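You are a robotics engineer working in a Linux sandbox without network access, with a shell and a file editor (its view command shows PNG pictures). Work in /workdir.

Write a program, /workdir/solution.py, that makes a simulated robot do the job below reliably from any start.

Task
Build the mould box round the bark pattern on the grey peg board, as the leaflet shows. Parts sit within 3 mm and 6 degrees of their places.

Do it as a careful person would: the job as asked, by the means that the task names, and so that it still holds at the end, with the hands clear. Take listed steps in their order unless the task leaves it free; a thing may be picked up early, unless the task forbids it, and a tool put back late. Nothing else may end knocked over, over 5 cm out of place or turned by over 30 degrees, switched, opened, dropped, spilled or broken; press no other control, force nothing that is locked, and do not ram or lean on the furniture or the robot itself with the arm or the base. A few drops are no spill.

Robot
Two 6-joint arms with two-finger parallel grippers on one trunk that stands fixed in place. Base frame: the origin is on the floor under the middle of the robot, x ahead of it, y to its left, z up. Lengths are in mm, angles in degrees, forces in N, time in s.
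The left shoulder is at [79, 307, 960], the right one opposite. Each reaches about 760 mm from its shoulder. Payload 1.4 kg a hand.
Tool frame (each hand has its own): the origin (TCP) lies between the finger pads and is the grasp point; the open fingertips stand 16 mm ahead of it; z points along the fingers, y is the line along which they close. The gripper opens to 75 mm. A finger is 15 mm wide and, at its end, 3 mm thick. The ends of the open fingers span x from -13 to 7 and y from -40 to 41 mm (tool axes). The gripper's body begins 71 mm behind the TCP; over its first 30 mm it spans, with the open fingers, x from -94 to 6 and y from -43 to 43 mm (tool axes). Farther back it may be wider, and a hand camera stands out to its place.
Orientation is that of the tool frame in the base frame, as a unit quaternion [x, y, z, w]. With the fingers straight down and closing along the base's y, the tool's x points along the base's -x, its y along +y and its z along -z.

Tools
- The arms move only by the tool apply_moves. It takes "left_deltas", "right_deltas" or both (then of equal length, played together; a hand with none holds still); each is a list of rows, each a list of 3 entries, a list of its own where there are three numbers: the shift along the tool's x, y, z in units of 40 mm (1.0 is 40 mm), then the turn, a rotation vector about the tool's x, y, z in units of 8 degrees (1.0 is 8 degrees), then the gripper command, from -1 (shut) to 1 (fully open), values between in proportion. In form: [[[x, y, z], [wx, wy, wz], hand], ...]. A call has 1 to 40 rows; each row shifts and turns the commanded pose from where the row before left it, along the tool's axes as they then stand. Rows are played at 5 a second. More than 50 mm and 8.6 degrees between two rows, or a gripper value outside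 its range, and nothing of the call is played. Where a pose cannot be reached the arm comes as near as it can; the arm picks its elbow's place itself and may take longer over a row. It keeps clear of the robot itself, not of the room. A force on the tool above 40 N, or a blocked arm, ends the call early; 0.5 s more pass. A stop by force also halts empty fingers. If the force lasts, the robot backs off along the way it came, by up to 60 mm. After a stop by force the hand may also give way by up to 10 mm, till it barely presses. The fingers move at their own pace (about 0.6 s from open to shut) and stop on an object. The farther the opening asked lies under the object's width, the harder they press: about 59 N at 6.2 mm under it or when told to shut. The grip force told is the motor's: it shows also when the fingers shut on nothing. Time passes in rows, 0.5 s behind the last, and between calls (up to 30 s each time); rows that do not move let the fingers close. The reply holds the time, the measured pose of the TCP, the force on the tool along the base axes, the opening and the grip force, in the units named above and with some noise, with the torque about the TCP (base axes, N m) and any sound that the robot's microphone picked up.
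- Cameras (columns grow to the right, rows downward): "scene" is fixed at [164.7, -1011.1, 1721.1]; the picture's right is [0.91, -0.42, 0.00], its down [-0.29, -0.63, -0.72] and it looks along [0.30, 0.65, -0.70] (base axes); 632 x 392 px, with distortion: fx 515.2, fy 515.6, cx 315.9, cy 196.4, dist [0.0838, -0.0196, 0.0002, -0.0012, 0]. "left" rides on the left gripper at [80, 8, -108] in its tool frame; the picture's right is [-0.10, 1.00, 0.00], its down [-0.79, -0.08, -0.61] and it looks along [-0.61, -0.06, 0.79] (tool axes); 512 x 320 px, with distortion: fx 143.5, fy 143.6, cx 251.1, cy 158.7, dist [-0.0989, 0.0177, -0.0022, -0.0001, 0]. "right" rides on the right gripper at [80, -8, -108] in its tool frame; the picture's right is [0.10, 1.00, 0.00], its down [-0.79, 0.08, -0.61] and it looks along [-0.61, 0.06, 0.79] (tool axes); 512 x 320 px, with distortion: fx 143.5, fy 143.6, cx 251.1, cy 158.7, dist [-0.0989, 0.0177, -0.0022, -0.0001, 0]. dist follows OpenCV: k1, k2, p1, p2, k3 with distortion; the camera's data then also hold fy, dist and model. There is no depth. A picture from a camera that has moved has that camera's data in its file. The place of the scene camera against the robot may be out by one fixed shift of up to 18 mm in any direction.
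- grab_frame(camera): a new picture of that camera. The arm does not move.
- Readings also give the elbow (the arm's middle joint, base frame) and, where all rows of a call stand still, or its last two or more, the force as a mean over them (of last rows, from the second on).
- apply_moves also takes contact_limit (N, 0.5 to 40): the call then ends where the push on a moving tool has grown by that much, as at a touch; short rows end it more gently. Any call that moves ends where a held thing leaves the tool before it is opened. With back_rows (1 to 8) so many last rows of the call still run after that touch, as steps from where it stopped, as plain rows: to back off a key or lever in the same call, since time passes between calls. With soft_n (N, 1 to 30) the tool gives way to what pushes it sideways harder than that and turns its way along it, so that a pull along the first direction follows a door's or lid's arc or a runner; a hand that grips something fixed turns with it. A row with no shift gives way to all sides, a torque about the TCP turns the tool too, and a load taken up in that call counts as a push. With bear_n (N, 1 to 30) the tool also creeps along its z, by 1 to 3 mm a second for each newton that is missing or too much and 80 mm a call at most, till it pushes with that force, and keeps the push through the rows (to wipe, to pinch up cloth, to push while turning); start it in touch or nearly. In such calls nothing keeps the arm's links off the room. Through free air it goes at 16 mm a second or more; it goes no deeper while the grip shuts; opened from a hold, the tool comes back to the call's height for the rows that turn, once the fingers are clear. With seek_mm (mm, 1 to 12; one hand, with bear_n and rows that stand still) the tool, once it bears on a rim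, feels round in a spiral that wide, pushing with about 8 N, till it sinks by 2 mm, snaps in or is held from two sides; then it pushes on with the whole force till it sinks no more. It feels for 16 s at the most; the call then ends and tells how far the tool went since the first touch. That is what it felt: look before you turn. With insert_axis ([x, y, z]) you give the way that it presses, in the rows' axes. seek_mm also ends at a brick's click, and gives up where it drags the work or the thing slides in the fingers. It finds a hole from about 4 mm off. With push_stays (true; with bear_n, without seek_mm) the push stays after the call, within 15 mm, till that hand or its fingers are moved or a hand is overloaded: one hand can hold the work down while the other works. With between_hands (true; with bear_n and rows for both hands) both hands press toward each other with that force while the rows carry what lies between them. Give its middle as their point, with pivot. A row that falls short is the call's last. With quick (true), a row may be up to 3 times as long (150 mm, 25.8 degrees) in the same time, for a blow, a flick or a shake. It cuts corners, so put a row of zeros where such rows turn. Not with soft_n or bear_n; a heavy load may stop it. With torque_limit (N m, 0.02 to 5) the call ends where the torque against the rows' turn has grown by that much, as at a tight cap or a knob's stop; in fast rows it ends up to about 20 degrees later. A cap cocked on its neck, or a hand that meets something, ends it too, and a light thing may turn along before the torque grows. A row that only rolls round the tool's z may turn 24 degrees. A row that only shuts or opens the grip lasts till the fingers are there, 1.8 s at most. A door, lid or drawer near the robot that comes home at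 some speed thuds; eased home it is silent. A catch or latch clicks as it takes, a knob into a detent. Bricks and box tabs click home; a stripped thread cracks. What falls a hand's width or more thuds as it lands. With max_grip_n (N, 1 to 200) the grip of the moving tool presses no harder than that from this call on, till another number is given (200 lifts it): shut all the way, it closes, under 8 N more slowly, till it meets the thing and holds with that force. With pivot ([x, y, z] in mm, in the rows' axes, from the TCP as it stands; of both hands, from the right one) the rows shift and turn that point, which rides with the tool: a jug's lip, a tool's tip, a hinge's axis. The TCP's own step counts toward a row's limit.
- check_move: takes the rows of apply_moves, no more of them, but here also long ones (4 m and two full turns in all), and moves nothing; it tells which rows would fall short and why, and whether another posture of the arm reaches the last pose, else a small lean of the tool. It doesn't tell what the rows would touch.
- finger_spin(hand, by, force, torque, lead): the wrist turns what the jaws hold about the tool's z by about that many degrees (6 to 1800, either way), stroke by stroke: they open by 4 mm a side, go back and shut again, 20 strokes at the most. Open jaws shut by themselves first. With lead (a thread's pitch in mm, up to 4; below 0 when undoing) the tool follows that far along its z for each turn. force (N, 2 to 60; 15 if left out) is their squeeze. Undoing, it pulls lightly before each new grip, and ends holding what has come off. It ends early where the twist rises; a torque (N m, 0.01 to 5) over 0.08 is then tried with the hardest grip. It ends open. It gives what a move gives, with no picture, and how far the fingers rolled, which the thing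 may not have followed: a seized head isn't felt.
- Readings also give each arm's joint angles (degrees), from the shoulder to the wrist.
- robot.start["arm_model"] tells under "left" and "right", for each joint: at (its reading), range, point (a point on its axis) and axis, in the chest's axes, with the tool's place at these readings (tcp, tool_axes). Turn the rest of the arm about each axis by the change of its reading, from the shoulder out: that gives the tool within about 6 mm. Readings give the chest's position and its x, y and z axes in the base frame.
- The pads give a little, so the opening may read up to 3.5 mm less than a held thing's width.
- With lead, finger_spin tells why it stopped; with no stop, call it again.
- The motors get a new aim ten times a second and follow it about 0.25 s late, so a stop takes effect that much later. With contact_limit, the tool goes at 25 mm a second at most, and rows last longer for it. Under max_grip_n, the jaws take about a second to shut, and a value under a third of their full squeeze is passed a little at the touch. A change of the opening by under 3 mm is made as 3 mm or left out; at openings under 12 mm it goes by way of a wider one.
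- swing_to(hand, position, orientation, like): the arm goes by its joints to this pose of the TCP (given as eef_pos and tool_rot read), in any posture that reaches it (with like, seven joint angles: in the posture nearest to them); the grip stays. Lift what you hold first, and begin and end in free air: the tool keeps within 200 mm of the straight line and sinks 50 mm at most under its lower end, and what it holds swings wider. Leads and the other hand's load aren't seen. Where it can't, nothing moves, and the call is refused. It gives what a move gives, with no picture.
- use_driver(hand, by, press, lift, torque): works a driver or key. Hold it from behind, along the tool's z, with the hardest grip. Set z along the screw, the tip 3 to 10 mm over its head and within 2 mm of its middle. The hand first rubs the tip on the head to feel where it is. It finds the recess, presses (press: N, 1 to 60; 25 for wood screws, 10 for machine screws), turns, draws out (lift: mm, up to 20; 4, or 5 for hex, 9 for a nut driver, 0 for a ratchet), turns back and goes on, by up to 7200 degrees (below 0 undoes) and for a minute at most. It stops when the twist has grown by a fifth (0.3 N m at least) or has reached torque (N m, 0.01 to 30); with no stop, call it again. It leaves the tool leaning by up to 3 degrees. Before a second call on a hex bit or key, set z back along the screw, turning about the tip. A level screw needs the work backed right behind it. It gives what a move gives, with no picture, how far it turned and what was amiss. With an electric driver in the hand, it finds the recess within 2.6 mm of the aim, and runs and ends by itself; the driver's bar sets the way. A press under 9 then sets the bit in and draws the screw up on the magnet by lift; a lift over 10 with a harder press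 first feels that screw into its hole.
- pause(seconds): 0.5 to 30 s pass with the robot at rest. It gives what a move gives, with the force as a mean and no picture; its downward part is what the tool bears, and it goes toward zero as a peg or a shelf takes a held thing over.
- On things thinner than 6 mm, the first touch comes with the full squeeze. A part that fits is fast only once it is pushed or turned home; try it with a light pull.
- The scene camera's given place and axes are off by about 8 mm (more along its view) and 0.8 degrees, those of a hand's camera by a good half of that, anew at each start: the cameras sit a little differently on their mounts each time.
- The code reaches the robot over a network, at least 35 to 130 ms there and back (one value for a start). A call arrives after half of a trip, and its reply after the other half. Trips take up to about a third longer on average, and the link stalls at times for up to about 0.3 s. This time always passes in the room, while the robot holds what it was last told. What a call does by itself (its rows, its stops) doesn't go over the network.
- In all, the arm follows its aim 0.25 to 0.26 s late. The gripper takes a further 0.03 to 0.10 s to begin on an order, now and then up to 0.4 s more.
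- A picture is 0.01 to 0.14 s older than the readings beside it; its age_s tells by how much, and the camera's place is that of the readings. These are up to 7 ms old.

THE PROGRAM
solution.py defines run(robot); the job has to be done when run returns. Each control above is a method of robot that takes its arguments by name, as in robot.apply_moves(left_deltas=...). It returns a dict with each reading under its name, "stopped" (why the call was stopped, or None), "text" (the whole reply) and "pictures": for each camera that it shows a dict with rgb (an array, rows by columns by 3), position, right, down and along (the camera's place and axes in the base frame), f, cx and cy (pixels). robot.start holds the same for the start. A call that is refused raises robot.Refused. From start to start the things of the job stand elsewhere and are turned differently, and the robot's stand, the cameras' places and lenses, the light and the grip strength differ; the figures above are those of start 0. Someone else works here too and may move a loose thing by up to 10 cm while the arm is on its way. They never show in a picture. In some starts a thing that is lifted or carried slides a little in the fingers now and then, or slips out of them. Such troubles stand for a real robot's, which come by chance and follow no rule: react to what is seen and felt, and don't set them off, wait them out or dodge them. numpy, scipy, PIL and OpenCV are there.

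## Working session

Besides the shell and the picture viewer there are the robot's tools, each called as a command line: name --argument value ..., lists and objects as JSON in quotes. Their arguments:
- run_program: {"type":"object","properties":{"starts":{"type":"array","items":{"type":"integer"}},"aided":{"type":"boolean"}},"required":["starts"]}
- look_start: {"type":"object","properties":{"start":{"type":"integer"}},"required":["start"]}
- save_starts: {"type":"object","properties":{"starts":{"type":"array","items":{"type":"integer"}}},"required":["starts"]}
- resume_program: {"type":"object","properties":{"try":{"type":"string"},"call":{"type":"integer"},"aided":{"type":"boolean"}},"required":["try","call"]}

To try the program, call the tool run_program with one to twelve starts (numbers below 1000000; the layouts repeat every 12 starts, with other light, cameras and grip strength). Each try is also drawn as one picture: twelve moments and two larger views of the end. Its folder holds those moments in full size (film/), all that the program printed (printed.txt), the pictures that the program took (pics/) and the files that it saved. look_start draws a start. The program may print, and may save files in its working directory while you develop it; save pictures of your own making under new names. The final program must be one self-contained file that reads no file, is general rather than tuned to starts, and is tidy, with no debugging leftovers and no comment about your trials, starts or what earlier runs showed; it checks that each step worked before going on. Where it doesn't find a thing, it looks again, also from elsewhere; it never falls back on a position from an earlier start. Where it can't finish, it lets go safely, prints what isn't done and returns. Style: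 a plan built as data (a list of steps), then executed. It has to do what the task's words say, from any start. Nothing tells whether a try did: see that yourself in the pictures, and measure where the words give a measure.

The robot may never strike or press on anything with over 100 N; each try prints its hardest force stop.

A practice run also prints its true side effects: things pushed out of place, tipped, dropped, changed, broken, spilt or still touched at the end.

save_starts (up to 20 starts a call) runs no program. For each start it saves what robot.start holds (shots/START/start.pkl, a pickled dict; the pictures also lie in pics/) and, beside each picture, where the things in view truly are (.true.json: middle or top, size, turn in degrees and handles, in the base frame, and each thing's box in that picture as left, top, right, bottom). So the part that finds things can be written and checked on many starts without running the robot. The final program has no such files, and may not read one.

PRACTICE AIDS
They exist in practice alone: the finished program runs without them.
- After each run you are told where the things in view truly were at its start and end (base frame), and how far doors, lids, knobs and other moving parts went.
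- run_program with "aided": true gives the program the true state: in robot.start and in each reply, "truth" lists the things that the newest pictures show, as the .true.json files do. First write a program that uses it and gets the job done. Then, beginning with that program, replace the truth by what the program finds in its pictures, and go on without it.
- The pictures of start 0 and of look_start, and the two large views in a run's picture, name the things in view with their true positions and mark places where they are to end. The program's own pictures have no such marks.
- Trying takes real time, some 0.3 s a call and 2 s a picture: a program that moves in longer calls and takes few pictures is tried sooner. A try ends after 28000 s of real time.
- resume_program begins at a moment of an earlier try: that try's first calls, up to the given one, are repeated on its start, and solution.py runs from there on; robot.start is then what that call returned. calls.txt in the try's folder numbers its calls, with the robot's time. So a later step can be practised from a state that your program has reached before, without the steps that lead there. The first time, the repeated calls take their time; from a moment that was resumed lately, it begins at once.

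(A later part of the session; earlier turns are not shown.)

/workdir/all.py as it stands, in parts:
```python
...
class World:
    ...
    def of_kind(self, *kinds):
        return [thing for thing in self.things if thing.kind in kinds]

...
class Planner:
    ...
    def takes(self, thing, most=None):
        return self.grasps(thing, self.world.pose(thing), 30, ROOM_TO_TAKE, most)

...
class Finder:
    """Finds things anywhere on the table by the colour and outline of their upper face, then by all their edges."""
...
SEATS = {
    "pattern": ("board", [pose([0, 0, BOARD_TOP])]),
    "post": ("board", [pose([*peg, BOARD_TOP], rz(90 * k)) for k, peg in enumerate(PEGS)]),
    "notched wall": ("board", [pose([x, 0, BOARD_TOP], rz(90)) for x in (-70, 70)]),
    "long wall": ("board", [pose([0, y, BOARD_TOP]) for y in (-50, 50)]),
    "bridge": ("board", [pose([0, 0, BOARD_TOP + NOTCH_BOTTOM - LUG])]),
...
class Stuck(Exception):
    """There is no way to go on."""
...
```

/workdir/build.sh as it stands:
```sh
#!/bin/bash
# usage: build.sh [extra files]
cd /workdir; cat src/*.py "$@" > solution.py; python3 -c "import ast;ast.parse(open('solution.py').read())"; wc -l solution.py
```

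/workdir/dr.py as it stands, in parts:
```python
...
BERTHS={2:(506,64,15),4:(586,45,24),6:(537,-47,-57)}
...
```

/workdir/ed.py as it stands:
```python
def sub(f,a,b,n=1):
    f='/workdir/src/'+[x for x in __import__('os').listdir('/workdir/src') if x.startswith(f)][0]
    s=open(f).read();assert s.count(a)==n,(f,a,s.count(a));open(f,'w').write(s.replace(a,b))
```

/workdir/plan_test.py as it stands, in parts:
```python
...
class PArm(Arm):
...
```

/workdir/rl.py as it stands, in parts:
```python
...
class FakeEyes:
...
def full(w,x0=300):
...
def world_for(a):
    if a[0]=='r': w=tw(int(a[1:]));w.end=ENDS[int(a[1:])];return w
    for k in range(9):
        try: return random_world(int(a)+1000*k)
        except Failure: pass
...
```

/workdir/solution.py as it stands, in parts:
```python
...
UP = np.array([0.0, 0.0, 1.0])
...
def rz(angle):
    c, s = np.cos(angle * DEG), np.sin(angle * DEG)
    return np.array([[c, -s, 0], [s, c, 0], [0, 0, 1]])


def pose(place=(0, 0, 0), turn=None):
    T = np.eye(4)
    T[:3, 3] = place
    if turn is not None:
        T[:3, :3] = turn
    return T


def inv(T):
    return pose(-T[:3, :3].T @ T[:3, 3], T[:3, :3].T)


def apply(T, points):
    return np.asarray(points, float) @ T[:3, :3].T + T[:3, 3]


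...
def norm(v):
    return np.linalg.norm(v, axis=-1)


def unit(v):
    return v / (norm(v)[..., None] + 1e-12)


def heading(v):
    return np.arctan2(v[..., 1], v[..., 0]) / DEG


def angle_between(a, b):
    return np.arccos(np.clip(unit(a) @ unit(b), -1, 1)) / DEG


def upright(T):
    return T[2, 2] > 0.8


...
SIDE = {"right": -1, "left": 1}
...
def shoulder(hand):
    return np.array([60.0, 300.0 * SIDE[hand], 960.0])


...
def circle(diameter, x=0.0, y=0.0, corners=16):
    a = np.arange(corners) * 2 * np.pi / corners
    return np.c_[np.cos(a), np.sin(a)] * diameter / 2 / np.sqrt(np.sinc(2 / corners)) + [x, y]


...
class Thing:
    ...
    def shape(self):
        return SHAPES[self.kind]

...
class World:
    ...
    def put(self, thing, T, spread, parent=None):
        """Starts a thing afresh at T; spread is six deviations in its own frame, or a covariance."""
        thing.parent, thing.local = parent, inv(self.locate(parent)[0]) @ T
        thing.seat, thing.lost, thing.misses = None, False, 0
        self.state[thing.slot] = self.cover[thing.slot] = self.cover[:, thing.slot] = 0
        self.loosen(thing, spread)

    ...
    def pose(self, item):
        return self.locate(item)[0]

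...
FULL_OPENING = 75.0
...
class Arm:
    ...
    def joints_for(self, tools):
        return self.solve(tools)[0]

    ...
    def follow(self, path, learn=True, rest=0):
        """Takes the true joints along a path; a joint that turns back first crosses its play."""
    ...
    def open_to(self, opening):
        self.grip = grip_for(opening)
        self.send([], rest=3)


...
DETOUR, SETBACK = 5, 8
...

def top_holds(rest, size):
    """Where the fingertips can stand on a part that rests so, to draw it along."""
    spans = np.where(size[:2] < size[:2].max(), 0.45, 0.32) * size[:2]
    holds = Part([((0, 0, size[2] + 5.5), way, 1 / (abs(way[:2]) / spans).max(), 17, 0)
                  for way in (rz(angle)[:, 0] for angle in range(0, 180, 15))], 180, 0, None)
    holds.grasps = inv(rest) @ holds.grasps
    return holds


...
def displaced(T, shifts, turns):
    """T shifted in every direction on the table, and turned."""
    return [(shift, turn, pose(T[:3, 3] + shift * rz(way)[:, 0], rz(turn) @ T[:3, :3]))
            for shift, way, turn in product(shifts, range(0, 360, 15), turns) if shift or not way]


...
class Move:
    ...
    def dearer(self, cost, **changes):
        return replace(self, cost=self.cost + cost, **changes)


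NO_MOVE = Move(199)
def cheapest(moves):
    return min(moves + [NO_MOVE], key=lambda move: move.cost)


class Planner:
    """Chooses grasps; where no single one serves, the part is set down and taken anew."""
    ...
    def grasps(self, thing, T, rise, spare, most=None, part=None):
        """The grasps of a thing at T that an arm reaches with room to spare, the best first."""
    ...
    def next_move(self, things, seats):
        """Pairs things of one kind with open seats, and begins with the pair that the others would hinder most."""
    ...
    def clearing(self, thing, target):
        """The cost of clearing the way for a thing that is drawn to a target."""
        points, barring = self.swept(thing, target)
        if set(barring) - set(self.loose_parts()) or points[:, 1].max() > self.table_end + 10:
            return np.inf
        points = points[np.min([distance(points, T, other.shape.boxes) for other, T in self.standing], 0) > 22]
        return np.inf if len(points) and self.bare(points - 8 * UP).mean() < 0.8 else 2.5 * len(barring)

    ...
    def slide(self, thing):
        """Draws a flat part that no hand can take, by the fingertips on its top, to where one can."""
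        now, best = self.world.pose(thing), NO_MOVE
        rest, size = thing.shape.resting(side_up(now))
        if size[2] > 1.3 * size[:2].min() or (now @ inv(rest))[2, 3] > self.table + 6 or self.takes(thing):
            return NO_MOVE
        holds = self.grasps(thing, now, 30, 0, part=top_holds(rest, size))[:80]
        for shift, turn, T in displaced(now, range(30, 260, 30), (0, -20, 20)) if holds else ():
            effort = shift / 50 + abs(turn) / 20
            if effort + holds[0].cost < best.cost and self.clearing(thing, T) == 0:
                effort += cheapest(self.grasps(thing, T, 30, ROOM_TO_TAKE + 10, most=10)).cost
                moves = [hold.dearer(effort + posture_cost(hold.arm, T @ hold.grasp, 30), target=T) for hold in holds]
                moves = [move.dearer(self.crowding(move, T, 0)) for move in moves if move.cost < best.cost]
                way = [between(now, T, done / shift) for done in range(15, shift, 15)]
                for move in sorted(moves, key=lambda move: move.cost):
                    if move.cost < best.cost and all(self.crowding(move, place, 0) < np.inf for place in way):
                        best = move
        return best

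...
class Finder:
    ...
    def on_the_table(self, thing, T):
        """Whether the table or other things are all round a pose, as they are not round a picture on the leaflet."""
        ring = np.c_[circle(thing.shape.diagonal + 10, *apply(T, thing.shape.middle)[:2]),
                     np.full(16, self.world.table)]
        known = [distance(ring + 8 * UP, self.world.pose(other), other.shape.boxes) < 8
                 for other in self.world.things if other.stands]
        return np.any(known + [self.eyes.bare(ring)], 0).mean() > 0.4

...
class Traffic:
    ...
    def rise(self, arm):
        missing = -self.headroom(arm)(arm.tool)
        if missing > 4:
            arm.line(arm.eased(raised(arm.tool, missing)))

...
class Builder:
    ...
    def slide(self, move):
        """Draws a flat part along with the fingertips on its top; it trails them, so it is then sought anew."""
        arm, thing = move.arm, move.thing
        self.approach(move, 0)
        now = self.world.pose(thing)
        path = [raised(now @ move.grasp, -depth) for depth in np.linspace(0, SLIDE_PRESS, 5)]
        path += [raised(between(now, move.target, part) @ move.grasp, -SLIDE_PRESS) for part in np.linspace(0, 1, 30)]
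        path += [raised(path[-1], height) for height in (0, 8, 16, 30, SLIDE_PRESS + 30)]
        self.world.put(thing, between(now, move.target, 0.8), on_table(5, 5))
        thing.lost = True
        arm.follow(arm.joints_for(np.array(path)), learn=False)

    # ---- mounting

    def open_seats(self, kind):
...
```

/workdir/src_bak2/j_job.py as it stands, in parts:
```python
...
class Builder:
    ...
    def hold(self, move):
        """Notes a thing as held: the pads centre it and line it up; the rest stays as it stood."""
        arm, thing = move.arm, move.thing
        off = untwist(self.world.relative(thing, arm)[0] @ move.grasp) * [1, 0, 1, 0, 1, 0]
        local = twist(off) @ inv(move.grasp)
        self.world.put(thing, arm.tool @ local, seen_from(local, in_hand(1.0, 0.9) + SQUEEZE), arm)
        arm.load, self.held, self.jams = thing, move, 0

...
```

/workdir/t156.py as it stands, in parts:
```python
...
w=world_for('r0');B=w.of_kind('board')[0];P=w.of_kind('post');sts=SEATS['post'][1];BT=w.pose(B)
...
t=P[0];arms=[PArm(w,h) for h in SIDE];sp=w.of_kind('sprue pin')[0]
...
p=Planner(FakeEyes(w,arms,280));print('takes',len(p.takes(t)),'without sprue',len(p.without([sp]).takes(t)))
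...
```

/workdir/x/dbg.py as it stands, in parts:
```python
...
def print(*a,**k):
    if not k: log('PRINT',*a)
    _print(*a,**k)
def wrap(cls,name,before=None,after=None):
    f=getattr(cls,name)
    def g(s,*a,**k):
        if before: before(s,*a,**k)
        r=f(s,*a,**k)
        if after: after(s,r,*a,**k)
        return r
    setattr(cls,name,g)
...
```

```bash
cd /workdir && export OMP_NUM_THREADS=1 OPENBLAS_NUM_THREADS=1 && cp -r src src_bak12 && ./build.sh && cp solution.py final_v2a.py && python3 - <<'E'
from ed import sub
sub('g','''def top_holds(rest, size):
    """Where the fingertips can stand on a part that rests so, to draw it along."""
    spans = np.where(size[:2] < size[:2].max(), 0.45, 0.32) * size[:2]
    holds = Part([((0, 0, size[2] + 5.5), way, 1 / (abs(way[:2]) / spans).max(), 17, 0)
                  for way in (rz(angle)[:, 0] for angle in range(0, 180, 15))], 180, 0, None)
    holds.grasps = inv(rest) @ holds.grasps
    return holds
''','''def fingertip_holds(rest, size):
    """Where the fingertips can draw along a part that rests so: on its top, or behind one of its edges."""
    spans = np.where(size[:2] < size[:2].max(), 0.45, 0.32) * size[:2]
    on_top = [((0, 0, size[2] + 5.5), way, 1 / (abs(way[:2]) / spans).max(), 17, 0)
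              for way in (rz(angle)[:, 0] for angle in range(0, 180, 15))]
    behind = [(out * (size / 2 + 10) + (size[2] + 3) * Z, way, 1 / (abs(way[:2]) / spans).max(), 16, abs(angle) / 15)
              for out in (X, Y, -X, -Y) for angle in range(-30, 31, 10) for way in [rz(90 + angle) @ out]]
    for holds in (Part(sites, 360, 0, None) for sites in (on_top, behind)):
        holds.grasps = inv(rest) @ holds.grasps
        yield holds
''')
sub('g','''        """Draws a flat part that no hand can take, by the fingertips on its top, to where one can."""''',
'''        """Draws a flat part that no hand can take, with the fingertips, to where one can."""''')
sub('g','''        holds = self.grasps(thing, now, 30, 0, part=top_holds(rest, size))[:80]
        for shift, turn, T in displaced(now, range(30, 260, 30), (0, -20, 20)) if holds else ():
            effort = shift / 50 + abs(turn) / 20
            if effort + holds[0].cost < best.cost and self.clearing(thing, T) == 0:
''','''        on_top, behind = (self.grasps(thing, now, 30, 0, part=holds)[:80] for holds in fingertip_holds(rest, size))
        on_top = [hold.dearer(SETBACK * (angle_between((now @ hold.grasp)[:3, 2], -UP) > 25)) for hold in on_top]

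        def follows(hold, T):
            start, end = (apply(place @ hold.grasp, 16 * Z)[:2] for place in (now, T))
            return unit(end - start) @ unit(apply(now, thing.shape.middle)[:2] - start) > 0.85

        for shift, turn, T in displaced(now, range(30, 260, 30), (0, -20, 20)):
            holds = on_top + [hold.dearer(2) for hold in behind if follows(hold, T)]
            effort = shift / 50 + abs(turn) / 20
            if effort + cheapest(holds).cost < best.cost and self.clearing(thing, T) == 0:
''')
sub('j','''        """Draws a flat part along with the fingertips on its top; it trails them, so it is then sought anew."""''',
'''        """Draws a flat part along with the fingertips; it trails them, so it is then sought anew."""''')
sub('j','''        arm.follow(arm.joints_for(np.array(path)), learn=False)
''','''        arm.follow(arm.joints_for(np.array(path)), learn=False)
        self.traffic.rise(arm)
        arm.open_to(FULL_OPENING)
''')
sub('h','''        """Whether the table or other things are all round a pose, as they are not round a picture on the leaflet."""
        ring = np.c_[circle(thing.shape.diagonal + 10, *apply(T, thing.shape.middle)[:2]),
                     np.full(16, self.world.table)]
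''','''        """Whether a pose is within reach and has the table or other things all round, unlike a leaflet's picture."""
        middle = apply(T, thing.shape.middle)
        if min(norm(middle - shoulder(hand)) for hand in SIDE) > (775 if upright(T) else 740):
            return False
        ring = np.c_[circle(thing.shape.diagonal + 10, *middle[:2]), np.full(16, self.world.table)]
''')
E
./build.sh; head -8 t156.py > t156c.py; cat >> t156c.py <<'E'
for n in range(5):
    t0=time.time();p=Planner(FakeEyes(w,arms,280));T=w.pose(t)
    m=p.next_move([t],[seat])
    if m is not NO_MOVE: print('take',m.cost,m.width);break
    m=p.slide(t)
    if m is NO_MOVE: print('none');break
    tl=T@m.grasp;print('slide cost %.1f pitch %.0f yaw %.0f'%(m.cost,angle_between(tl[:3,2],-UP),heading(tl[:3,2])),'tip',apply(tl,16*Z).round(),'w',m.width,apply(T,t.shape.middle).round(),'->',apply(m.target,t.shape.middle).round(),heading(m.target[:3,2]),'%.0fs'%(time.time()-t0))
    w.put(t,m.target,[1]*6)
E
python3 t156c.py
```

```text
2468 solution.py
2482 solution.py
slide cost 14.6 pitch 50 yaw 1 tip [ 731. -169.  773.] w 22.475434554691265 [ 707. -161.  755.] -> [ 668. -163.  755.] -129.0 8s
take 19.09452550031176 30.0
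```

```bash
cd /workdir && for f in x/inj.py x/inj2.py; do echo "## $f"; cat $f; done; export OMP_NUM_THREADS=1 OPENBLAS_NUM_THREADS=1; cat > t6.py <<'E'
from dr import *
w=world_for('r6');B=w.of_kind('board')[0];t=w.of_kind('pattern')[0];w.end=378;w.put(t,pose([537.5,351,740],rz(-7)),[1]*6);arms=[PArm(w,h) for h in SIDE]
for bp in (None,BERTHS[6]):
    if bp: w.put(B,pose([*bp[:2],740],rz(bp[2])),[1]*6)
    t0=time.time();p=Planner(FakeEyes(w,arms,280));T=w.pose(t);m=p.slide(t)
    if m is NO_MOVE: print('none',len(p.takes(t)));continue
    tl=T@m.grasp;print('slide cost %.1f pitch %.0f yaw %.0f'%(m.cost,angle_between(tl[:3,2],-UP),heading(tl[:3,2])),'tip',apply(tl,16*Z).round(),'w',m.width,apply(T,t.shape.middle).round(),'->',apply(m.target,t.shape.middle).round(),heading(m.target[:3,0]),'%.0fs'%(time.time()-t0))
E
python3 t6.py
```

```text
## x/inj.py


# ======== development only: lets parts fall in practice, to try the recovery
INJ=dict(plan=None,armed=None,count=Counter(),dropped=[])
GROUPS=[['post','post','notched wall','long wall','pattern'],['bridge','sprue pin','vent pin','sprue pin','vent pin']]
def _plan():
    rng=np.random.default_rng(int(np.asarray(TAP.start['pictures']['scene']['rgb']).sum())%99991);INJ['rng']=rng
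    INJ['plan']=[(k,int(rng.integers(LOOKS[k].count))) for k in (g[rng.integers(len(g))] for g in GROUPS)];log('PRINT injections',INJ['plan'])
def _picked(s,r,m):
    if INJ['plan'] is None: _plan()
    k=m.thing.kind;n=sum(t.seat is not None for t in s.world.of_kind(k))
    if (k,n) in INJ['plan']: INJ['plan'].remove((k,n));INJ['armed']=(m.arm,m.width,int(INJ['rng'].integers(3,8)));INJ['dropped'].append(m.thing)
wrap(Builder,'pick',after=_picked)
def _moves(s,**k):
    f=Tap.__getattr__(s,'apply_moves')
    if INJ['armed'] and (key:=INJ['armed'][0].hand+'_deltas') in k:
        arm,width,n=INJ['armed'];INJ['armed']=None;z=[0,0,0]
        o=dict(f(**{key:k[key][:n]+[[z,z,grip_for(width+7)]]*2+[[z,z,-1]]*2}));o['stopped']='stopped: (practice drop) the held thing left the tool'
        log('   !! injected drop',arm.tool[:3,3]);return o
    return f(**k)
Tap.apply_moves=_moves
def _done(s,r,t,seat,play):
    if INJ['plan']==[] and all(t.seat is not None for t in INJ['dropped']) and s.of_kind(INJ['dropped'][-1].kind)[0].seat is not None: raise Stuck('(practice) all drops recovered')
wrap(World,'fasten',after=_done)
## x/inj2.py


# ======== development only: lets every post fall once in practice, to try the recovery
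INJ=dict(rng=None,armed=None,dropped=set())
def _picked(s,r,m):
    if INJ['rng'] is None: INJ['rng']=np.random.default_rng(int(np.asarray(TAP.start['pictures']['scene']['rgb']).sum())%99991)
    if m.thing.kind=='post' and m.thing not in INJ['dropped']: INJ['armed']=(m.arm,m.width,int(INJ['rng'].integers(3,8)));INJ['dropped'].add(m.thing)
wrap(Builder,'pick',after=_picked)
def _moves(s,**k):
    f=Tap.__getattr__(s,'apply_moves')
    if INJ['armed'] and (key:=INJ['armed'][0].hand+'_deltas') in k:
        arm,width,n=INJ['armed'];INJ['armed']=None;z=[0,0,0]
        o=dict(f(**{key:k[key][:n]+[[z,z,grip_for(width+7)]]*2+[[z,z,-1]]*2}));o['stopped']='stopped: (practice drop) the held thing left the tool'
        log('   !! injected drop',arm.tool[:3,3]);return o
    return f(**k)
Tap.apply_moves=_moves
def _done(s,r,t,seat,play):
    if all(t.seat is not None for t in s.of_kind('post')): raise Stuck('(practice) all drops recovered')
wrap(World,'fasten',after=_done)
slide cost 7.6 pitch 25 yaw 3 tip [585. 345. 756.] w 23.760982718126435 [538. 351. 747.] -> [451. 328. 747.] -7.0 2s
slide cost 7.6 pitch 25 yaw 3 tip [585. 345. 756.] w 23.760982718126435 [538. 351. 747.] -> [451. 328. 747.] -7.0 2s
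```

```bash
cd /workdir && cat > x/inj4.py <<'E'


# ======== development only: ends when the posts stand
def _done(s,r,t,seat,play):
    if all(t.seat is not None for t in s.of_kind('post')): raise Stuck('(practice) posts stand')
wrap(World,'fasten',after=_done)
E
./build.sh x/dbg.py x/inj4.py
```

```text
2594 solution.py
```

resume_program --try "034_start156" --call 431 --aided true

```text
start 156: the program ran to its end; ended at 874 s after 124 calls; force stops 0; side effects: none; picture: runs/035_start156/film.png
truly, at the start (base frame, mm): peg board middle [482.0, -165.0, 762.0], turned 96.0 degrees; corner post middle [685.0, -340.0, 773.0], turned -38.0 degrees; corner post middle [657.0, -135.0, 773.0], turned -63.0 degrees; corner post middle [764.0, -420.0, 773.0], turned 170.0 degrees; corner post middle [414.0, -518.0, 773.0], turned -83.0 degrees; long mould wall middle [561.0, 221.0, 777.0], turned -2.0 degrees; notched mould wall middle [559.0, 171.0, 777.0], turned -2.0 degrees; long mould wall middle [558.0, 121.0, 777.0], turned -2.0 degrees; notched mould wall middle [556.0, 71.0, 777.0], turned -2.0 degrees; bark pattern middle [410.0, 51.0, 749.0], turned 124.0 degrees; wooden bridge middle [397.0, -391.0, 750.0], turned 78.0 degrees; sprue pin middle [698.0, -235.0, 774.0], turned 170.0 degrees; vent pin middle [501.0, -403.0, 779.0], turned -109.0 degrees; silicone beaker middle [465.0, 440.0, 918.0], turned -90.0 degrees; air filter middle [465.0, 365.0, 896.0], turned -90.0 degrees; blue pump valve middle [555.0, 380.0, 905.0], turned -90.0 degrees
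truly, at the end (base frame, mm): peg board middle [482.0, -165.0, 762.0], turned 96.0 degrees; corner post middle [440.0, -239.0, 795.0], turned 6.0 degrees; corner post middle [707.0, -161.0, 755.0], turned -19.0 degrees; corner post middle [524.0, -89.0, 795.0], turned -174.0 degrees; corner post middle [424.0, -101.0, 795.0], turned -84.0 degrees; long mould wall middle [561.0, 221.0, 777.0], turned -2.0 degrees; notched mould wall middle [559.0, 171.0, 777.0], turned -2.0 degrees; long mould wall middle [558.0, 121.0, 777.0], turned -2.0 degrees; notched mould wall middle [556.0, 71.0, 777.0], turned -2.0 degrees; bark pattern middle [482.0, -164.0, 771.0], turned 97.0 degrees; wooden bridge middle [397.0, -391.0, 750.0], turned 78.0 degrees; sprue pin middle [698.0, -235.0, 774.0], turned 170.0 degrees; vent pin middle [501.0, -403.0, 779.0], turned -109.0 degrees; air filter middle [465.0, 365.0, 896.0], turned -90.0 degrees; silicone beaker middle [465.0, 440.0, 918.0], turned -90.0 degrees; blue pump valve middle [555.0, 380.0, 905.0], turned -90.0 degrees
Stopping: a pattern cannot be found.
Not done: set the bark pattern on its pins; set the four posts on their pegs; slide the notched walls into the grooves; slide the long walls into the grooves; lay the bridge in the notches; put the sprue pin in the red hole; put the vent pin in the yellow hole; check the box from three sides.
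```

```bash
cd /workdir && cat >> x/inj4.py <<'E'
_find=Finder.find
def _find2(s,views,kind,hints,last_look):
    B=s.world.pose(s.world.things[0])
    if not hints and kind in('pattern','post'): hints=[B@T for T in SEATS[kind][1]]
    return _find(s,views,kind,hints,last_look)
Finder.find=_find2
E
./build.sh x/dbg.py x/inj4.py
```

```text
2600 solution.py
```

resume_program --try "034_start156" --call 431 --aided true

```text
start 156: the program ran to its end; ended at 873 s after 124 calls; force stops 0; side effects: none; picture: runs/036_start156/film.png
truly, at the start (base frame, mm): peg board middle [482.0, -165.0, 762.0], turned 96.0 degrees; corner post middle [685.0, -340.0, 773.0], turned -38.0 degrees; corner post middle [657.0, -135.0, 773.0], turned -63.0 degrees; corner post middle [764.0, -420.0, 773.0], turned 170.0 degrees; corner post middle [414.0, -518.0, 773.0], turned -83.0 degrees; long mould wall middle [561.0, 221.0, 777.0], turned -2.0 degrees; notched mould wall middle [559.0, 171.0, 777.0], turned -2.0 degrees; long mould wall middle [558.0, 121.0, 777.0], turned -2.0 degrees; notched mould wall middle [556.0, 71.0, 777.0], turned -2.0 degrees; bark pattern middle [410.0, 51.0, 749.0], turned 124.0 degrees; wooden bridge middle [397.0, -391.0, 750.0], turned 78.0 degrees; sprue pin middle [698.0, -235.0, 774.0], turned 170.0 degrees; vent pin middle [501.0, -403.0, 779.0], turned -109.0 degrees; silicone beaker middle [465.0, 440.0, 918.0], turned -90.0 degrees; air filter middle [465.0, 365.0, 896.0], turned -90.0 degrees; blue pump valve middle [555.0, 380.0, 905.0], turned -90.0 degrees
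truly, at the end (base frame, mm): peg board middle [482.0, -165.0, 762.0], turned 96.0 degrees; corner post middle [440.0, -239.0, 795.0], turned 6.0 degrees; corner post middle [707.0, -161.0, 755.0], turned -19.0 degrees; corner post middle [524.0, -89.0, 795.0], turned -174.0 degrees; corner post middle [424.0, -101.0, 795.0], turned -84.0 degrees; long mould wall middle [561.0, 221.0, 777.0], turned -2.0 degrees; notched mould wall middle [559.0, 171.0, 777.0], turned -2.0 degrees; long mould wall middle [558.0, 121.0, 777.0], turned -2.0 degrees; notched mould wall middle [556.0, 71.0, 777.0], turned -2.0 degrees; bark pattern middle [482.0, -164.0, 771.0], turned 97.0 degrees; wooden bridge middle [397.0, -391.0, 750.0], turned 78.0 degrees; sprue pin middle [698.0, -235.0, 774.0], turned 170.0 degrees; vent pin middle [501.0, -403.0, 779.0], turned -109.0 degrees; air filter middle [465.0, 365.0, 896.0], turned -90.0 degrees; silicone beaker middle [465.0, 440.0, 918.0], turned -90.0 degrees; blue pump valve middle [555.0, 380.0, 905.0], turned -90.0 degrees
Stopping: a pattern cannot be found.
Not done: set the bark pattern on its pins; set the four posts on their pegs; slide the notched walls into the grooves; slide the long walls into the grooves; lay the bridge in the notches; put the sprue pin in the red hole; put the vent pin in the yellow hole; check the box from three sides.
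```

```bash
cd /workdir && grep -v "pic \|watch\|cands" runs/036_start156/debug.txt | cut -c1-230 | tail -60
```

```text
[122 854s] BERTH [ 482.7 -165.3  735.7] yaw -84 tilt 0 -> [ 482.7 -165.3  735.7] yaw -84 tilt 0
[122 854s] PRINT Stopping: a pattern cannot be found.
[124 873s] PRINT Not done: set the bark pattern on its pins; set the four posts on their pegs; slide the notched walls into the grooves; slide the long walls into the grooves; lay the bridge in the notches; put the sprue pin in th
[124 873s] END real 268 28 pics
```

```bash
cd /workdir && cut -c1-200 runs/036_start156/debug.txt | tail -40; grep -n "^def \|^class " src/c_vision.py src/d_world.py | head -40; export OMP_NUM_THREADS=1; python3 show.py 036_start156 0 2 4 8
```

```text
[8 704s]   pic 0 r   
[12 709s]   pic 1 r   
[16 715s]   pic 2 r   
[20 720s]   pic 3 r   
[24 724s]   pic 4 r   
[28 729s]   pic 5 r   
[32 733s]   pic 6 r   
[36 738s]   pic 7 r   
[42 746s]   pic 8 l   
[46 751s]   pic 9 l   
[50 757s]   pic 10 l   
[54 761s]   pic 11 l   
[58 764s]   pic 12 l   
[62 770s]   pic 13 l   
[68 788s]   pic 14 r board0:0.57   
[72 793s]   pic 15 r board0:0.59   
[76 799s]   pic 16 r board0:0.59   
[80 803s]   pic 17 r board0:0.57   
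[84 808s]   pic 18 r board0:0.64   
[88 813s]   pic 19 r board0:0.59   
[92 817s]   pic 20 r board0:0.81   
[96 822s]   pic 21 r board0:0.64   
[102 831s]   pic 22 l board0:0.66   
[106 835s]   pic 23 l board0:0.67   
[110 842s]   pic 24 l board0:0.66   
[114 845s]   pic 25 l board0:0.66   
[118 849s]   pic 26 l   
[122 854s]   pic 27 l board0:0.74   
[122 854s] BERTH [ 482.7 -165.3  735.7] yaw -84 tilt 0 -> [ 482.7 -165.3  735.7] yaw -84 tilt 0
[122 854s] PRINT Stopping: a pattern cannot be found.
[124 873s] PRINT Not done: set the bark pattern on its pins; set the four posts on their pegs; slide the notched walls into the grooves; slide the long walls into the grooves; lay the bridge in the no
[124 873s] END real 268 28 pics
src/c_vision.py:4:def sample(image, uv):
src/c_vision.py:9:def blur(image, sigma):
src/c_vision.py:13:class View:
src/c_vision.py:68:def hidden(eye, points, boxes, grow):
src/c_vision.py:78:class Sight:
src/c_vision.py:86:class EdgePoints:
src/c_vision.py:97:def edge_points(sight, shape, T):
src/c_vision.py:122:def pixel_jacobian(view, T, places):
src/c_vision.py:128:def edge_scores(view, points, shifts, scale):
src/c_vision.py:138:def search_pose(sights, shape, poses, spread, rng):
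src/c_vision.py:161:def edge_offsets(view, points, reach):
src/c_vision.py:178:class Fit:
src/c_vision.py:193:def fit_pose(sight, shape, expected, spread):
src/c_vision.py:206:def refine_pose(sight, shape, T, expected, spread):
src/d_world.py:25:class Thing:
src/d_world.py:61:class World:
```

View /workdir/v/a.png

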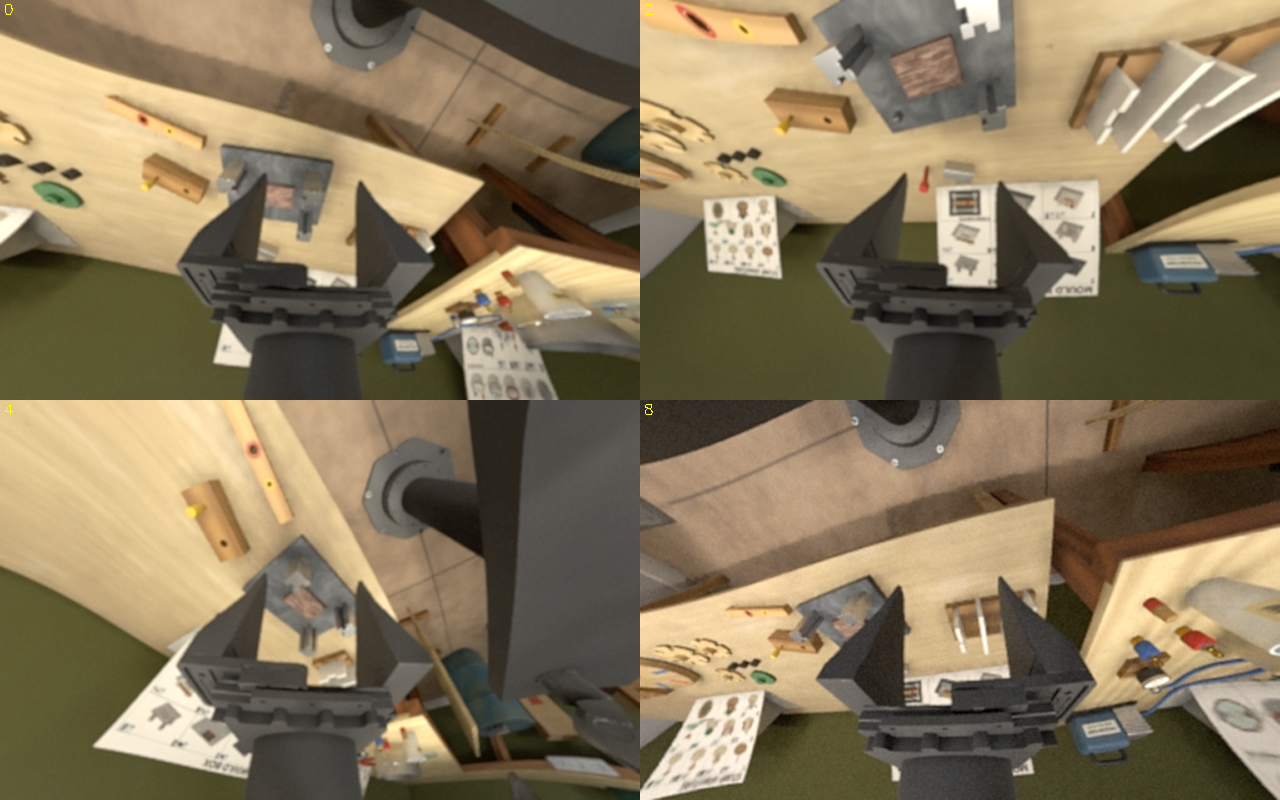

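resume_program --try "034_start156" --call 193 --aided true

```text
start 156: the program ran to its end; ended at 1464 s after 674 calls; force stops 0; side effects: none; picture: runs/037_start156/film.png
truly, at the start (base frame, mm): peg board middle [482.0, -165.0, 762.0], turned 96.0 degrees; corner post middle [685.0, -340.0, 773.0], turned -38.0 degrees; corner post middle [657.0, -135.0, 773.0], turned -63.0 degrees; corner post middle [764.0, -420.0, 773.0], turned 170.0 degrees; corner post middle [414.0, -518.0, 773.0], turned -83.0 degrees; long mould wall middle [561.0, 221.0, 777.0], turned -2.0 degrees; notched mould wall middle [559.0, 171.0, 777.0], turned -2.0 degrees; long mould wall middle [558.0, 121.0, 777.0], turned -2.0 degrees; notched mould wall middle [556.0, 71.0, 777.0], turned -2.0 degrees; bark pattern middle [410.0, 51.0, 749.0], turned 124.0 degrees; wooden bridge middle [397.0, -391.0, 750.0], turned 78.0 degrees; sprue pin middle [698.0, -235.0, 774.0], turned 170.0 degrees; vent pin middle [501.0, -403.0, 779.0], turned -109.0 degrees; silicone beaker middle [465.0, 440.0, 918.0], turned -90.0 degrees; air filter middle [465.0, 365.0, 896.0], turned -90.0 degrees; blue pump valve middle [555.0, 380.0, 905.0], turned -90.0 degrees
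truly, at the end (base frame, mm): peg board middle [482.0, -165.0, 762.0], turned 96.0 degrees; corner post middle [440.0, -239.0, 795.0], turned 6.0 degrees; corner post middle [539.0, -229.0, 795.0], turned 97.0 degrees; corner post middle [764.0, -420.0, 773.0], turned 170.0 degrees; corner post middle [424.0, -101.0, 795.0], turned -84.0 degrees; long mould wall middle [561.0, 221.0, 777.0], turned -2.0 degrees; notched mould wall middle [559.0, 171.0, 777.0], turned -2.0 degrees; long mould wall middle [558.0, 121.0, 777.0], turned -2.0 degrees; notched mould wall middle [556.0, 71.0, 777.0], turned -2.0 degrees; bark pattern middle [482.0, -164.0, 771.0], turned 97.0 degrees; wooden bridge middle [397.0, -391.0, 750.0], turned 78.0 degrees; sprue pin middle [698.0, -235.0, 774.0], turned 170.0 degrees; vent pin middle [501.0, -403.0, 779.0], turned -109.0 degrees; air filter middle [465.0, 365.0, 896.0], turned -90.0 degrees; silicone beaker middle [465.0, 440.0, 918.0], turned -90.0 degrees; blue pump valve middle [555.0, 380.0, 905.0], turned -90.0 degrees
Setback: the post is not where it was.
Stopping: a post cannot be found.
Not done: set the four posts on their pegs; slide the notched walls into the grooves; slide the long walls into the grooves; lay the bridge in the notches; put the sprue pin in the red hole; put the vent pin in the yellow hole; check the box from three sides.
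```

```bash
cd /workdir; grep -v "pic \|watch\|cands\|settled\|pressed" runs/037_start156/debug.txt | cut -c1-230 | tail -50
```

```text
[62 370s] ADOPT longW1 [558.9 121.7 745.3] yaw -2 tilt 0
[62 370s] ADOPT longW2 [562.4 222.5 744.8] yaw -2 tilt 0
[62 370s] ADOPT notchedW3 [556.9  72.2 745.4] yaw -2 tilt 0
[62 370s] ADOPT notchedW4 [561.6 172.9 744.4] yaw -2 tilt 1
[62 370s] ADOPT rack5 [560.9 147.6 736.7] yaw 88 tilt 0
[62 370s] ADOPT pattern6 [ 485.  -164.8  760. ] yaw -83 tilt 1
[62 370s] ADOPT pin block7 [ 514.9 -375.9  736. ] yaw 71 tilt 0
[62 370s] ADOPT bridge8 [ 400.6 -392.6  736.8] yaw 78 tilt 0
[62 370s] ADOPT post9 [ 418.2 -520.   736.4] yaw -83 tilt 0
[62 370s] ADOPT post10 [ 720.9 -129.8  752.3] yaw 157 tilt 90
[62 370s] ADOPT sprue13 [ 702.5 -235.5  736.1] yaw 130 tilt 0
[62 370s] ADOPT vent14 [ 504.6 -404.1  741.2] yaw 43 tilt 1
[122 476s] ADOPT post11 [ 689.6 -341.6  736.9] yaw -38 tilt 0
[122 476s]       truth {'centre': [685.0, -340.0, 773.0], 'yaw': -38.0, 'tilt': 0} est centre [ 689.8 -341.6  769.9]
[122 476s] BERTH [ 483.9 -165.3  736.9] yaw -84 tilt 0 -> [ 483.9 -165.3  736.9] yaw -84 tilt 0
[122 476s]   SEATED pattern6 [-0.5  0.3  1.9  0.8 -0.5  0.3]
[122 476s] PICK post11 right [ 689.6 -341.6  736.9] yaw -38 tilt 0 pitch 45>45 tcp [ 0.  0. 36.] cost 5.8 -> [ 441.9 -240.3  758.9] yaw 6 tilt 0 seat
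[137 526s]   hold 29.5 [ 3.6 -0.4  1.6  0.3  0.6 -0.2]
[166 560s]   SEATED post11 [ 0.4 -0.1  0.8  0.2  0.1  0.2]
[166 560s] PICK post9 right [ 417.  -520.   738.3] yaw -83 tilt 0 pitch 15>15 tcp [ 0.  0. 36.] cost 1.5 -> [ 426.8 -100.9  760.3] yaw -84 tilt 0 seat
[185 587s]   hold 29.7 [-1.5 -0.3  0.3 -0.5 -0.  -0.1]
[212 623s]   SEATED post9 [ 0.2  0.1 -0.   0.1  0.1  1. ]
[212 623s] PICK post10 right [ 720.5 -130.   754.2] yaw 79 tilt 91 pitch 50>50 tcp [-28.3  13.5  37.2] cost 14.9 -> [ 690.5 -130.   754.2] yaw 59 tilt 91 stage
[222 653s] PRINT Setback: the post is not where it was.
[353 868s] ADOPT post10 [ 721.3 -130.   753.6] yaw 70 tilt 90
[353 868s]       truth {'centre': [707.0, -161.0, 755.0], 'yaw': -19.0, 'tilt': 90} est centre [ 710.1 -161.   753.6]
[353 868s] ADOPT post12 [ 795.3 -216.4  741.5] yaw -80 tilt 23
[353 868s]       truth {'centre': [707.0, -161.0, 755.0], 'yaw': -19.0, 'tilt': 90} est centre [ 807.9 -217.9  771.9]
[353 868s] PICK post10 right [ 721.4 -130.   753.6] yaw 69 tilt 90 pitch 50>50 tcp [-28.3  13.5  37.2] cost 15.4 -> [ 691.4 -130.   753.6] yaw 49 tilt 90 stage
[370 929s]   SLID [ 697.4 -130.   753.6] yaw 55 tilt 90 [([440.0, -239.0, 795.0], 6.0, 0), ([707.0, -161.0, 755.0], -19.0, 90), ([764.0, -420.0, 773.0], 170.0, 0), ([424.0, -101.0, 795.0], -84.0, 0)]
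[500 1134s] ADOPT post10 [ 688.6 -126.5  753.6] yaw 113 tilt 90
[500 1134s]       truth {'centre': [671.0, -156.0, 755.0], 'yaw': -22.0, 'tilt': 90} est centre [ 674.7 -156.4  753.6]
[500 1134s] PICK post10 right [ 688.6 -126.5  753.6] yaw 113 tilt 90 pitch 45>45 tcp [-29.3  13.9  35. ] cost 11.7 -> [ 630.7 -111.   753.6] yaw 113 tilt 90 stage
[515 1191s]   SLID [ 642.2 -114.   753.6] yaw 107 tilt 90 [([440.0, -239.0, 795.0], 6.0, 0), ([671.0, -156.0, 755.0], -22.0, 90), ([764.0, -420.0, 773.0], 170.0, 0), ([424.0, -101.0, 795.0], -84.0, 0)]
[585 1291s] ADOPT post10 [ 645.5 -111.7  753.6] yaw 80 tilt 90
[585 1291s]       truth {'centre': [631.0, -142.0, 755.0], 'yaw': -17.0, 'tilt': 90} est centre [ 634.3 -142.7  753.5]
[585 1291s] PICK post10 right [ 645.5 -111.7  753.6] yaw 80 tilt 90 pitch 45>-45 tcp [-4.2  0.  50.2] cost 20.3 -> [420.   20.  738.7] yaw -30 tilt 0 stage
[591 1331s]    votes post12 [ 0.  -8.  -8.  -8.  -8.   0.4 -8.  -8. ]
[603 1353s]   hold 29.5 [ 0.9  1.5  0.5 -0.6 -0.4  0.2]
[626 1388s] PICK post10 right [420.2  23.4 739.3] yaw -29 tilt 1 pitch 16>15 tcp [ 0.  0. 36.] cost 2.2 -> [ 541.7 -229.8  760.4] yaw 96 tilt 0 seat
[641 1415s]   hold 29.7 [-0.3 -1.8  1.5  0.9  0.3 -0.1]
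[669 1451s]   SEATED post10 [-1.1 -0.5  1.5 -0.3  0.7 -1.2]
[669 1451s] PRINT Stopping: a post cannot be found.
[674 1464s] PRINT Not done: set the four posts on their pegs; slide the notched walls into the grooves; slide the long walls into the grooves; lay the bridge in the notches; put the sprue pin in the red hole; put the vent pin in t
[674 1464s] END real 2297 147 pics
```

```bash
cd /workdir && grep -n "cands post \[30. 30. 66.\] 0.0\|Setback\|pic .*post10" runs/037_start156/debug.txt | cut -c1-200 | head -40; grep -n "def upright" -A4 src/*.py; grep -h "ADOPT post" runs/034_start156/debug.txt | head -4
```

```text
42:[122 476s]    cands post [30. 30. 66.] 0.0 0.85 0.51 [ 687.4 -341.   737. ] yaw -42 tilt 0 | 0.72 0.43 [ 769.3 -421.7  737. ] yaw -100 tilt 0
43:[122 476s]    cands post [30. 30. 66.] 0 0.85 0.53 [ 687.6 -342.1  737.4] yaw -39 tilt 1 | 0.83 0.34 [ 813.1 -219.2  738.8] yaw -4 tilt 6
81:[219 651s]   pic 46 r post10:0.39   
82:[222 653s]   pic 47 r *post10:0.36   
83:[222 653s] PRINT Setback: the post is not where it was.
87:[235 670s]    cands post [30. 30. 66.] 0.0 0.91 0.20 [ 453.  -273.8  738.3] yaw 93 tilt 0 | 0.78 0.20 [ 436.1 -139.9  738.2] yaw 8 tilt 0
88:[235 670s]    cands post [30. 30. 66.] 0 0.91 0.20 [ 441.7 -272.3  799.4] yaw 178 tilt 167 | 0.81 0.18 [ 511.  -160.6  803.5] yaw -165 tilt 169
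109:[293 766s]    cands post [30. 30. 66.] 0.0 0.69 0.48 [ 769.9 -420.2  738.8] yaw 169 tilt 0 | 0.85 0.27 [ 816.9 -217.4  738.8] yaw 3 tilt 0
110:[293 766s]    cands post [30. 30. 66.] 0 0.71 0.56 [ 831.4 -135.8  809.5] yaw 43 tilt 159 | 0.72 0.43 [830.3 -90.5 754.9] yaw -85 tilt 13
131:[353 868s]    cands post [30. 30. 66.] 0.0 0.73 0.49 [ 769.7 -420.8  738.8] yaw 168 tilt 0 | 0.89 0.27 [ 816.7 -217.6  738.6] yaw 3 tilt 0
132:[353 868s]    cands post [30. 30. 66.] 0 0.73 0.47 [ 770.1 -421.9  739.1] yaw 168 tilt 2 | 0.89 0.32 [ 810.3 -214.6  742.7] yaw -83 tilt 7
144:[359 908s]   pic 79 r post10:0.43 *post12:0.22   
145:[362 911s]   pic 80 r post10:0.40   
151:[382 943s]    cands post [30. 30. 66.] 0.0 0.86 0.24 [ 452.7 -272.4  738.3] yaw 95 tilt 0 | 0.91 0.19 [ 526.4 -103.1  739.1] yaw -174 tilt 0
152:[382 943s]    cands post [30. 30. 66.] 0 0.86 0.18 [ 439.6 -269.9  797.4] yaw 179 tilt 170 | 0.89 0.12 [ 516.  -159.1  735.5] yaw 105 tilt 3
171:[440 1031s]    cands post [30. 30. 66.] 0.0 0.72 0.47 [ 769.1 -421.6  738.9] yaw 169 tilt 0 | 0.79 0.37 [ 820.2 -184.1  738.5] yaw -92 tilt 0
172:[440 1031s]    cands post [30. 30. 66.] 0 0.72 0.45 [ 768.1 -422.1  739.1] yaw 171 tilt 1 | 0.79 0.37 [ 821.8 -185.2  740.9] yaw -15 tilt 10
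193:[500 1134s]    cands post [30. 30. 66.] 0.0 0.74 0.49 [ 768.6 -422.2  738.5] yaw 169 tilt 0 | 0.79 0.40 [ 825.3 -194.5  738.9] yaw -176 tilt 0
194:[500 1134s]    cands post [30. 30. 66.] 0 0.74 0.49 [ 810.2 -103.3  752.2] yaw 2 tilt 27 | 0.79 0.37 [ 832.4 -194.3  808.6] yaw -173 tilt 161
203:[506 1173s]   pic 112 r post10:0.50   
204:[509 1176s]   pic 113 r post10:0.51   
210:[527 1206s]    cands post [30. 30. 66.] 0.0 0.93 0.17 [ 455.9 -270.6  739.1] yaw 99 tilt 0 | 0.98 0.13 [ 732.4 -237.7  738.8] yaw 85 tilt 0
211:[527 1206s]    cands post [30. 30. 66.] 0 0.98 0.22 [ 724.7 -233.   739.9] yaw -176 tilt 5 | 0.93 0.20 [ 443.  -258.   727.3] yaw 92 tilt 9
230:[585 1291s]    cands post [30. 30. 66.] 0.0 0.71 0.48 [ 770.  -421.8  738.9] yaw 169 tilt 0 | 0.74 0.36 [ 812.8 -193.2  738.7] yaw -155 tilt 0
231:[585 1291s]    cands post [30. 30. 66.] 0 0.74 0.48 [ 824.4 -185.7  813.5] yaw 21 tilt 161 | 0.71 0.47 [ 769.6 -422.2  739.3] yaw 170 tilt 1
242:[591 1331s]   pic 131 r board0:0.52 post10:0.50 *sprue13:0.67   
243:[594 1339s]   pic 132 r board0:0.41 post10:0.39 *post12:0.34 *sprue13:0.73   
246:[606 1356s]   pic 133 r board0:0.54/s8 *post12:0.35 post10:0.55  inhand [ 0.2 -0.1  0.5 -0.1 -0.4  0.1] err [0.8 0.7 0.8] tilt 89/89
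248:[614 1374s]   pic 134 r post10:0.84,0.64  inhand [-0.7  0.1  2.2 -0.1  1.5  0.2] err [-0.9  0.5  2. ] tilt 1/1
251:[626 1388s]   pic 136 r board0:0.80,0.86 post10:0.88,0.69   
253:[633 1406s]   pic 138 r board0:0.73 post10:0.62   
254:[636 1408s]   pic 139 r board0:0.75 post10:0.47   
257:[644 1418s]   pic 140 r board0:0.71 post10:0.60  inhand [-0.3  0.3  1.2  0.6  0.7 -0.4] err [-0.9  1.8  1. ] tilt 1/1
259:[652 1431s]   pic 141 r board0:0.80,0.87 *post12:0.36,- post10:0.75,0.72  inhand [-0.1  0.3  0.4  0.8  1.   0. ] err [ 0.6 -0.8  1.7] tilt 1/1
260:[656 1436s]   pic 143 r board0:0.79,0.86 post10:0.74,0.69  inhand [-0.   0.4  0.5  0.7  1.2  0.2] err [0.7 0.  1.4] tilt 1/1
264:[669 1451s]   pic 145 r board0:0.79,0.87 post10:0.46,0.66   
src/a_geometry.py:106:def upright(T):
src/a_geometry.py-107-    return T[2, 2] > 0.8
src/a_geometry.py-108-
src/a_geometry.py-109-
src/a_geometry.py-110-def downward(yaw, pitch):
[62 73s] ADOPT post9 [ 417.6 -519.7  735.7] yaw -83 tilt 0
[62 73s] ADOPT post10 [ 661.  -133.5  735.7] yaw -63 tilt 0
[62 73s] ADOPT post11 [ 690.6 -339.9  735.8] yaw -38 tilt 0
[122 173s] ADOPT post12 [ 789.2 -202.   765.3] yaw 73 tilt 102
```

```bash
cd /workdir && for f in runs/02[789]_*/debug.txt runs/03[1-4]_*/debug.txt; do awk -v f=$f '/BERTH/{exit} /ADOPT/ && !/^\[6[0-9] /{print f, $0; getline; print "       ",$0}' $f | cut -c1-170; done; ls runs/02[789]_*/debug.txt runs/03[1-4]_*/debug.txt | wc -l
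```

```text
runs/027_start86/debug.txt [122 180s] ADOPT longW2 [627.7 308.9 744.5] yaw -25 tilt 0
        [122 180s]       truth {'centre': [628.0, 363.0, 777.0], 'yaw': -24.0, 'tilt': 0} est centre [627.5 309.  775.5]
runs/027_start87/debug.txt [122 181s] ADOPT notchedW4 [538.2 173.5 746.5] yaw 1 tilt 0
        [122 181s]       truth {'centre': [539.0, 172.0, 777.0], 'yaw': 1.0, 'tilt': 0} est centre [538.1 173.6 777.5]
runs/027_start88/debug.txt [122 178s] ADOPT post12 [764.7 -62.4 752.4] yaw 5 tilt 90
        [122 178s]       truth {'centre': [752.0, -262.0, 773.0], 'yaw': -56.0, 'tilt': 0} est centre [767.4 -95.2 752.4]
runs/027_start90/debug.txt [122 185s] ADOPT longW2 [562.7 270.1 745.1] yaw -9 tilt 0
        [122 185s]       truth {'centre': [562.0, 268.0, 777.0], 'yaw': -9.0, 'tilt': 0} est centre [562.5 270.2 776.1]
runs/027_start90/debug.txt [122 185s] ADOPT notchedW4 [554.5 220.1 745.7] yaw -9 tilt 0
        [122 185s]       truth {'centre': [555.0, 218.0, 777.0], 'yaw': -9.0, 'tilt': 0} est centre [554.4 220.4 776.7]
runs/027_start92/debug.txt [122 181s] ADOPT longW2 [550.7 162.3 745.2] yaw -5 tilt 0
        [122 181s]       truth {'centre': [536.0, 214.0, 777.0], 'yaw': -5.0, 'tilt': 0} est centre [550.7 162.2 776.2]
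runs/027_start95/debug.txt [122 191s] ADOPT longW2 [492.3 126.3 743.3] yaw -2 tilt 1
        [122 191s]       truth {'centre': [512.0, 176.0, 777.0], 'yaw': -1.0, 'tilt': 0} est centre [492.1 126.5 774.3]
runs/027_start95/debug.txt [122 191s] ADOPT notchedW4 [508.8  25.8 745. ] yaw -1 tilt 0
        [122 191s]       truth {'centre': [508.0, 26.0, 777.0], 'yaw': -1.0, 'tilt': 0} est centre [508.8  25.8 776. ]
runs/028_start96/debug.txt [122 177s] ADOPT post12 [ 777.  -132.7  771.7] yaw -174 tilt 94
        [122 177s]       truth {'centre': [657.0, -135.0, 773.0], 'yaw': -63.0, 'tilt': 0} est centre [ 780.1 -165.4  769.2]
runs/032_start144/debug.txt [122 175s] ADOPT post12 [ 788.5 -134.9  777.2] yaw 158 tilt 97
        [122 175s]       truth {'centre': [657.0, -135.0, 773.0], 'yaw': -63.0, 'tilt': 0} est centre [ 795. -167.  773.]
runs/032_start155/debug.txt [122 176s] ADOPT post12 [ 726.2 -285.9  757.3] yaw 4 tilt 90
        [122 176s]       truth {'centre': [644.0, -244.0, 773.0], 'yaw': -11.0, 'tilt': 0} est centre [ 728.9 -318.8  757.4]
runs/034_start156/debug.txt [122 173s] ADOPT post12 [ 789.2 -202.   765.3] yaw 73 tilt 102
        [122 173s]       truth {'centre': [657.0, -135.0, 773.0], 'yaw': -63.0, 'tilt': 0} est centre [ 790.  -169.8  758.3]
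75
```

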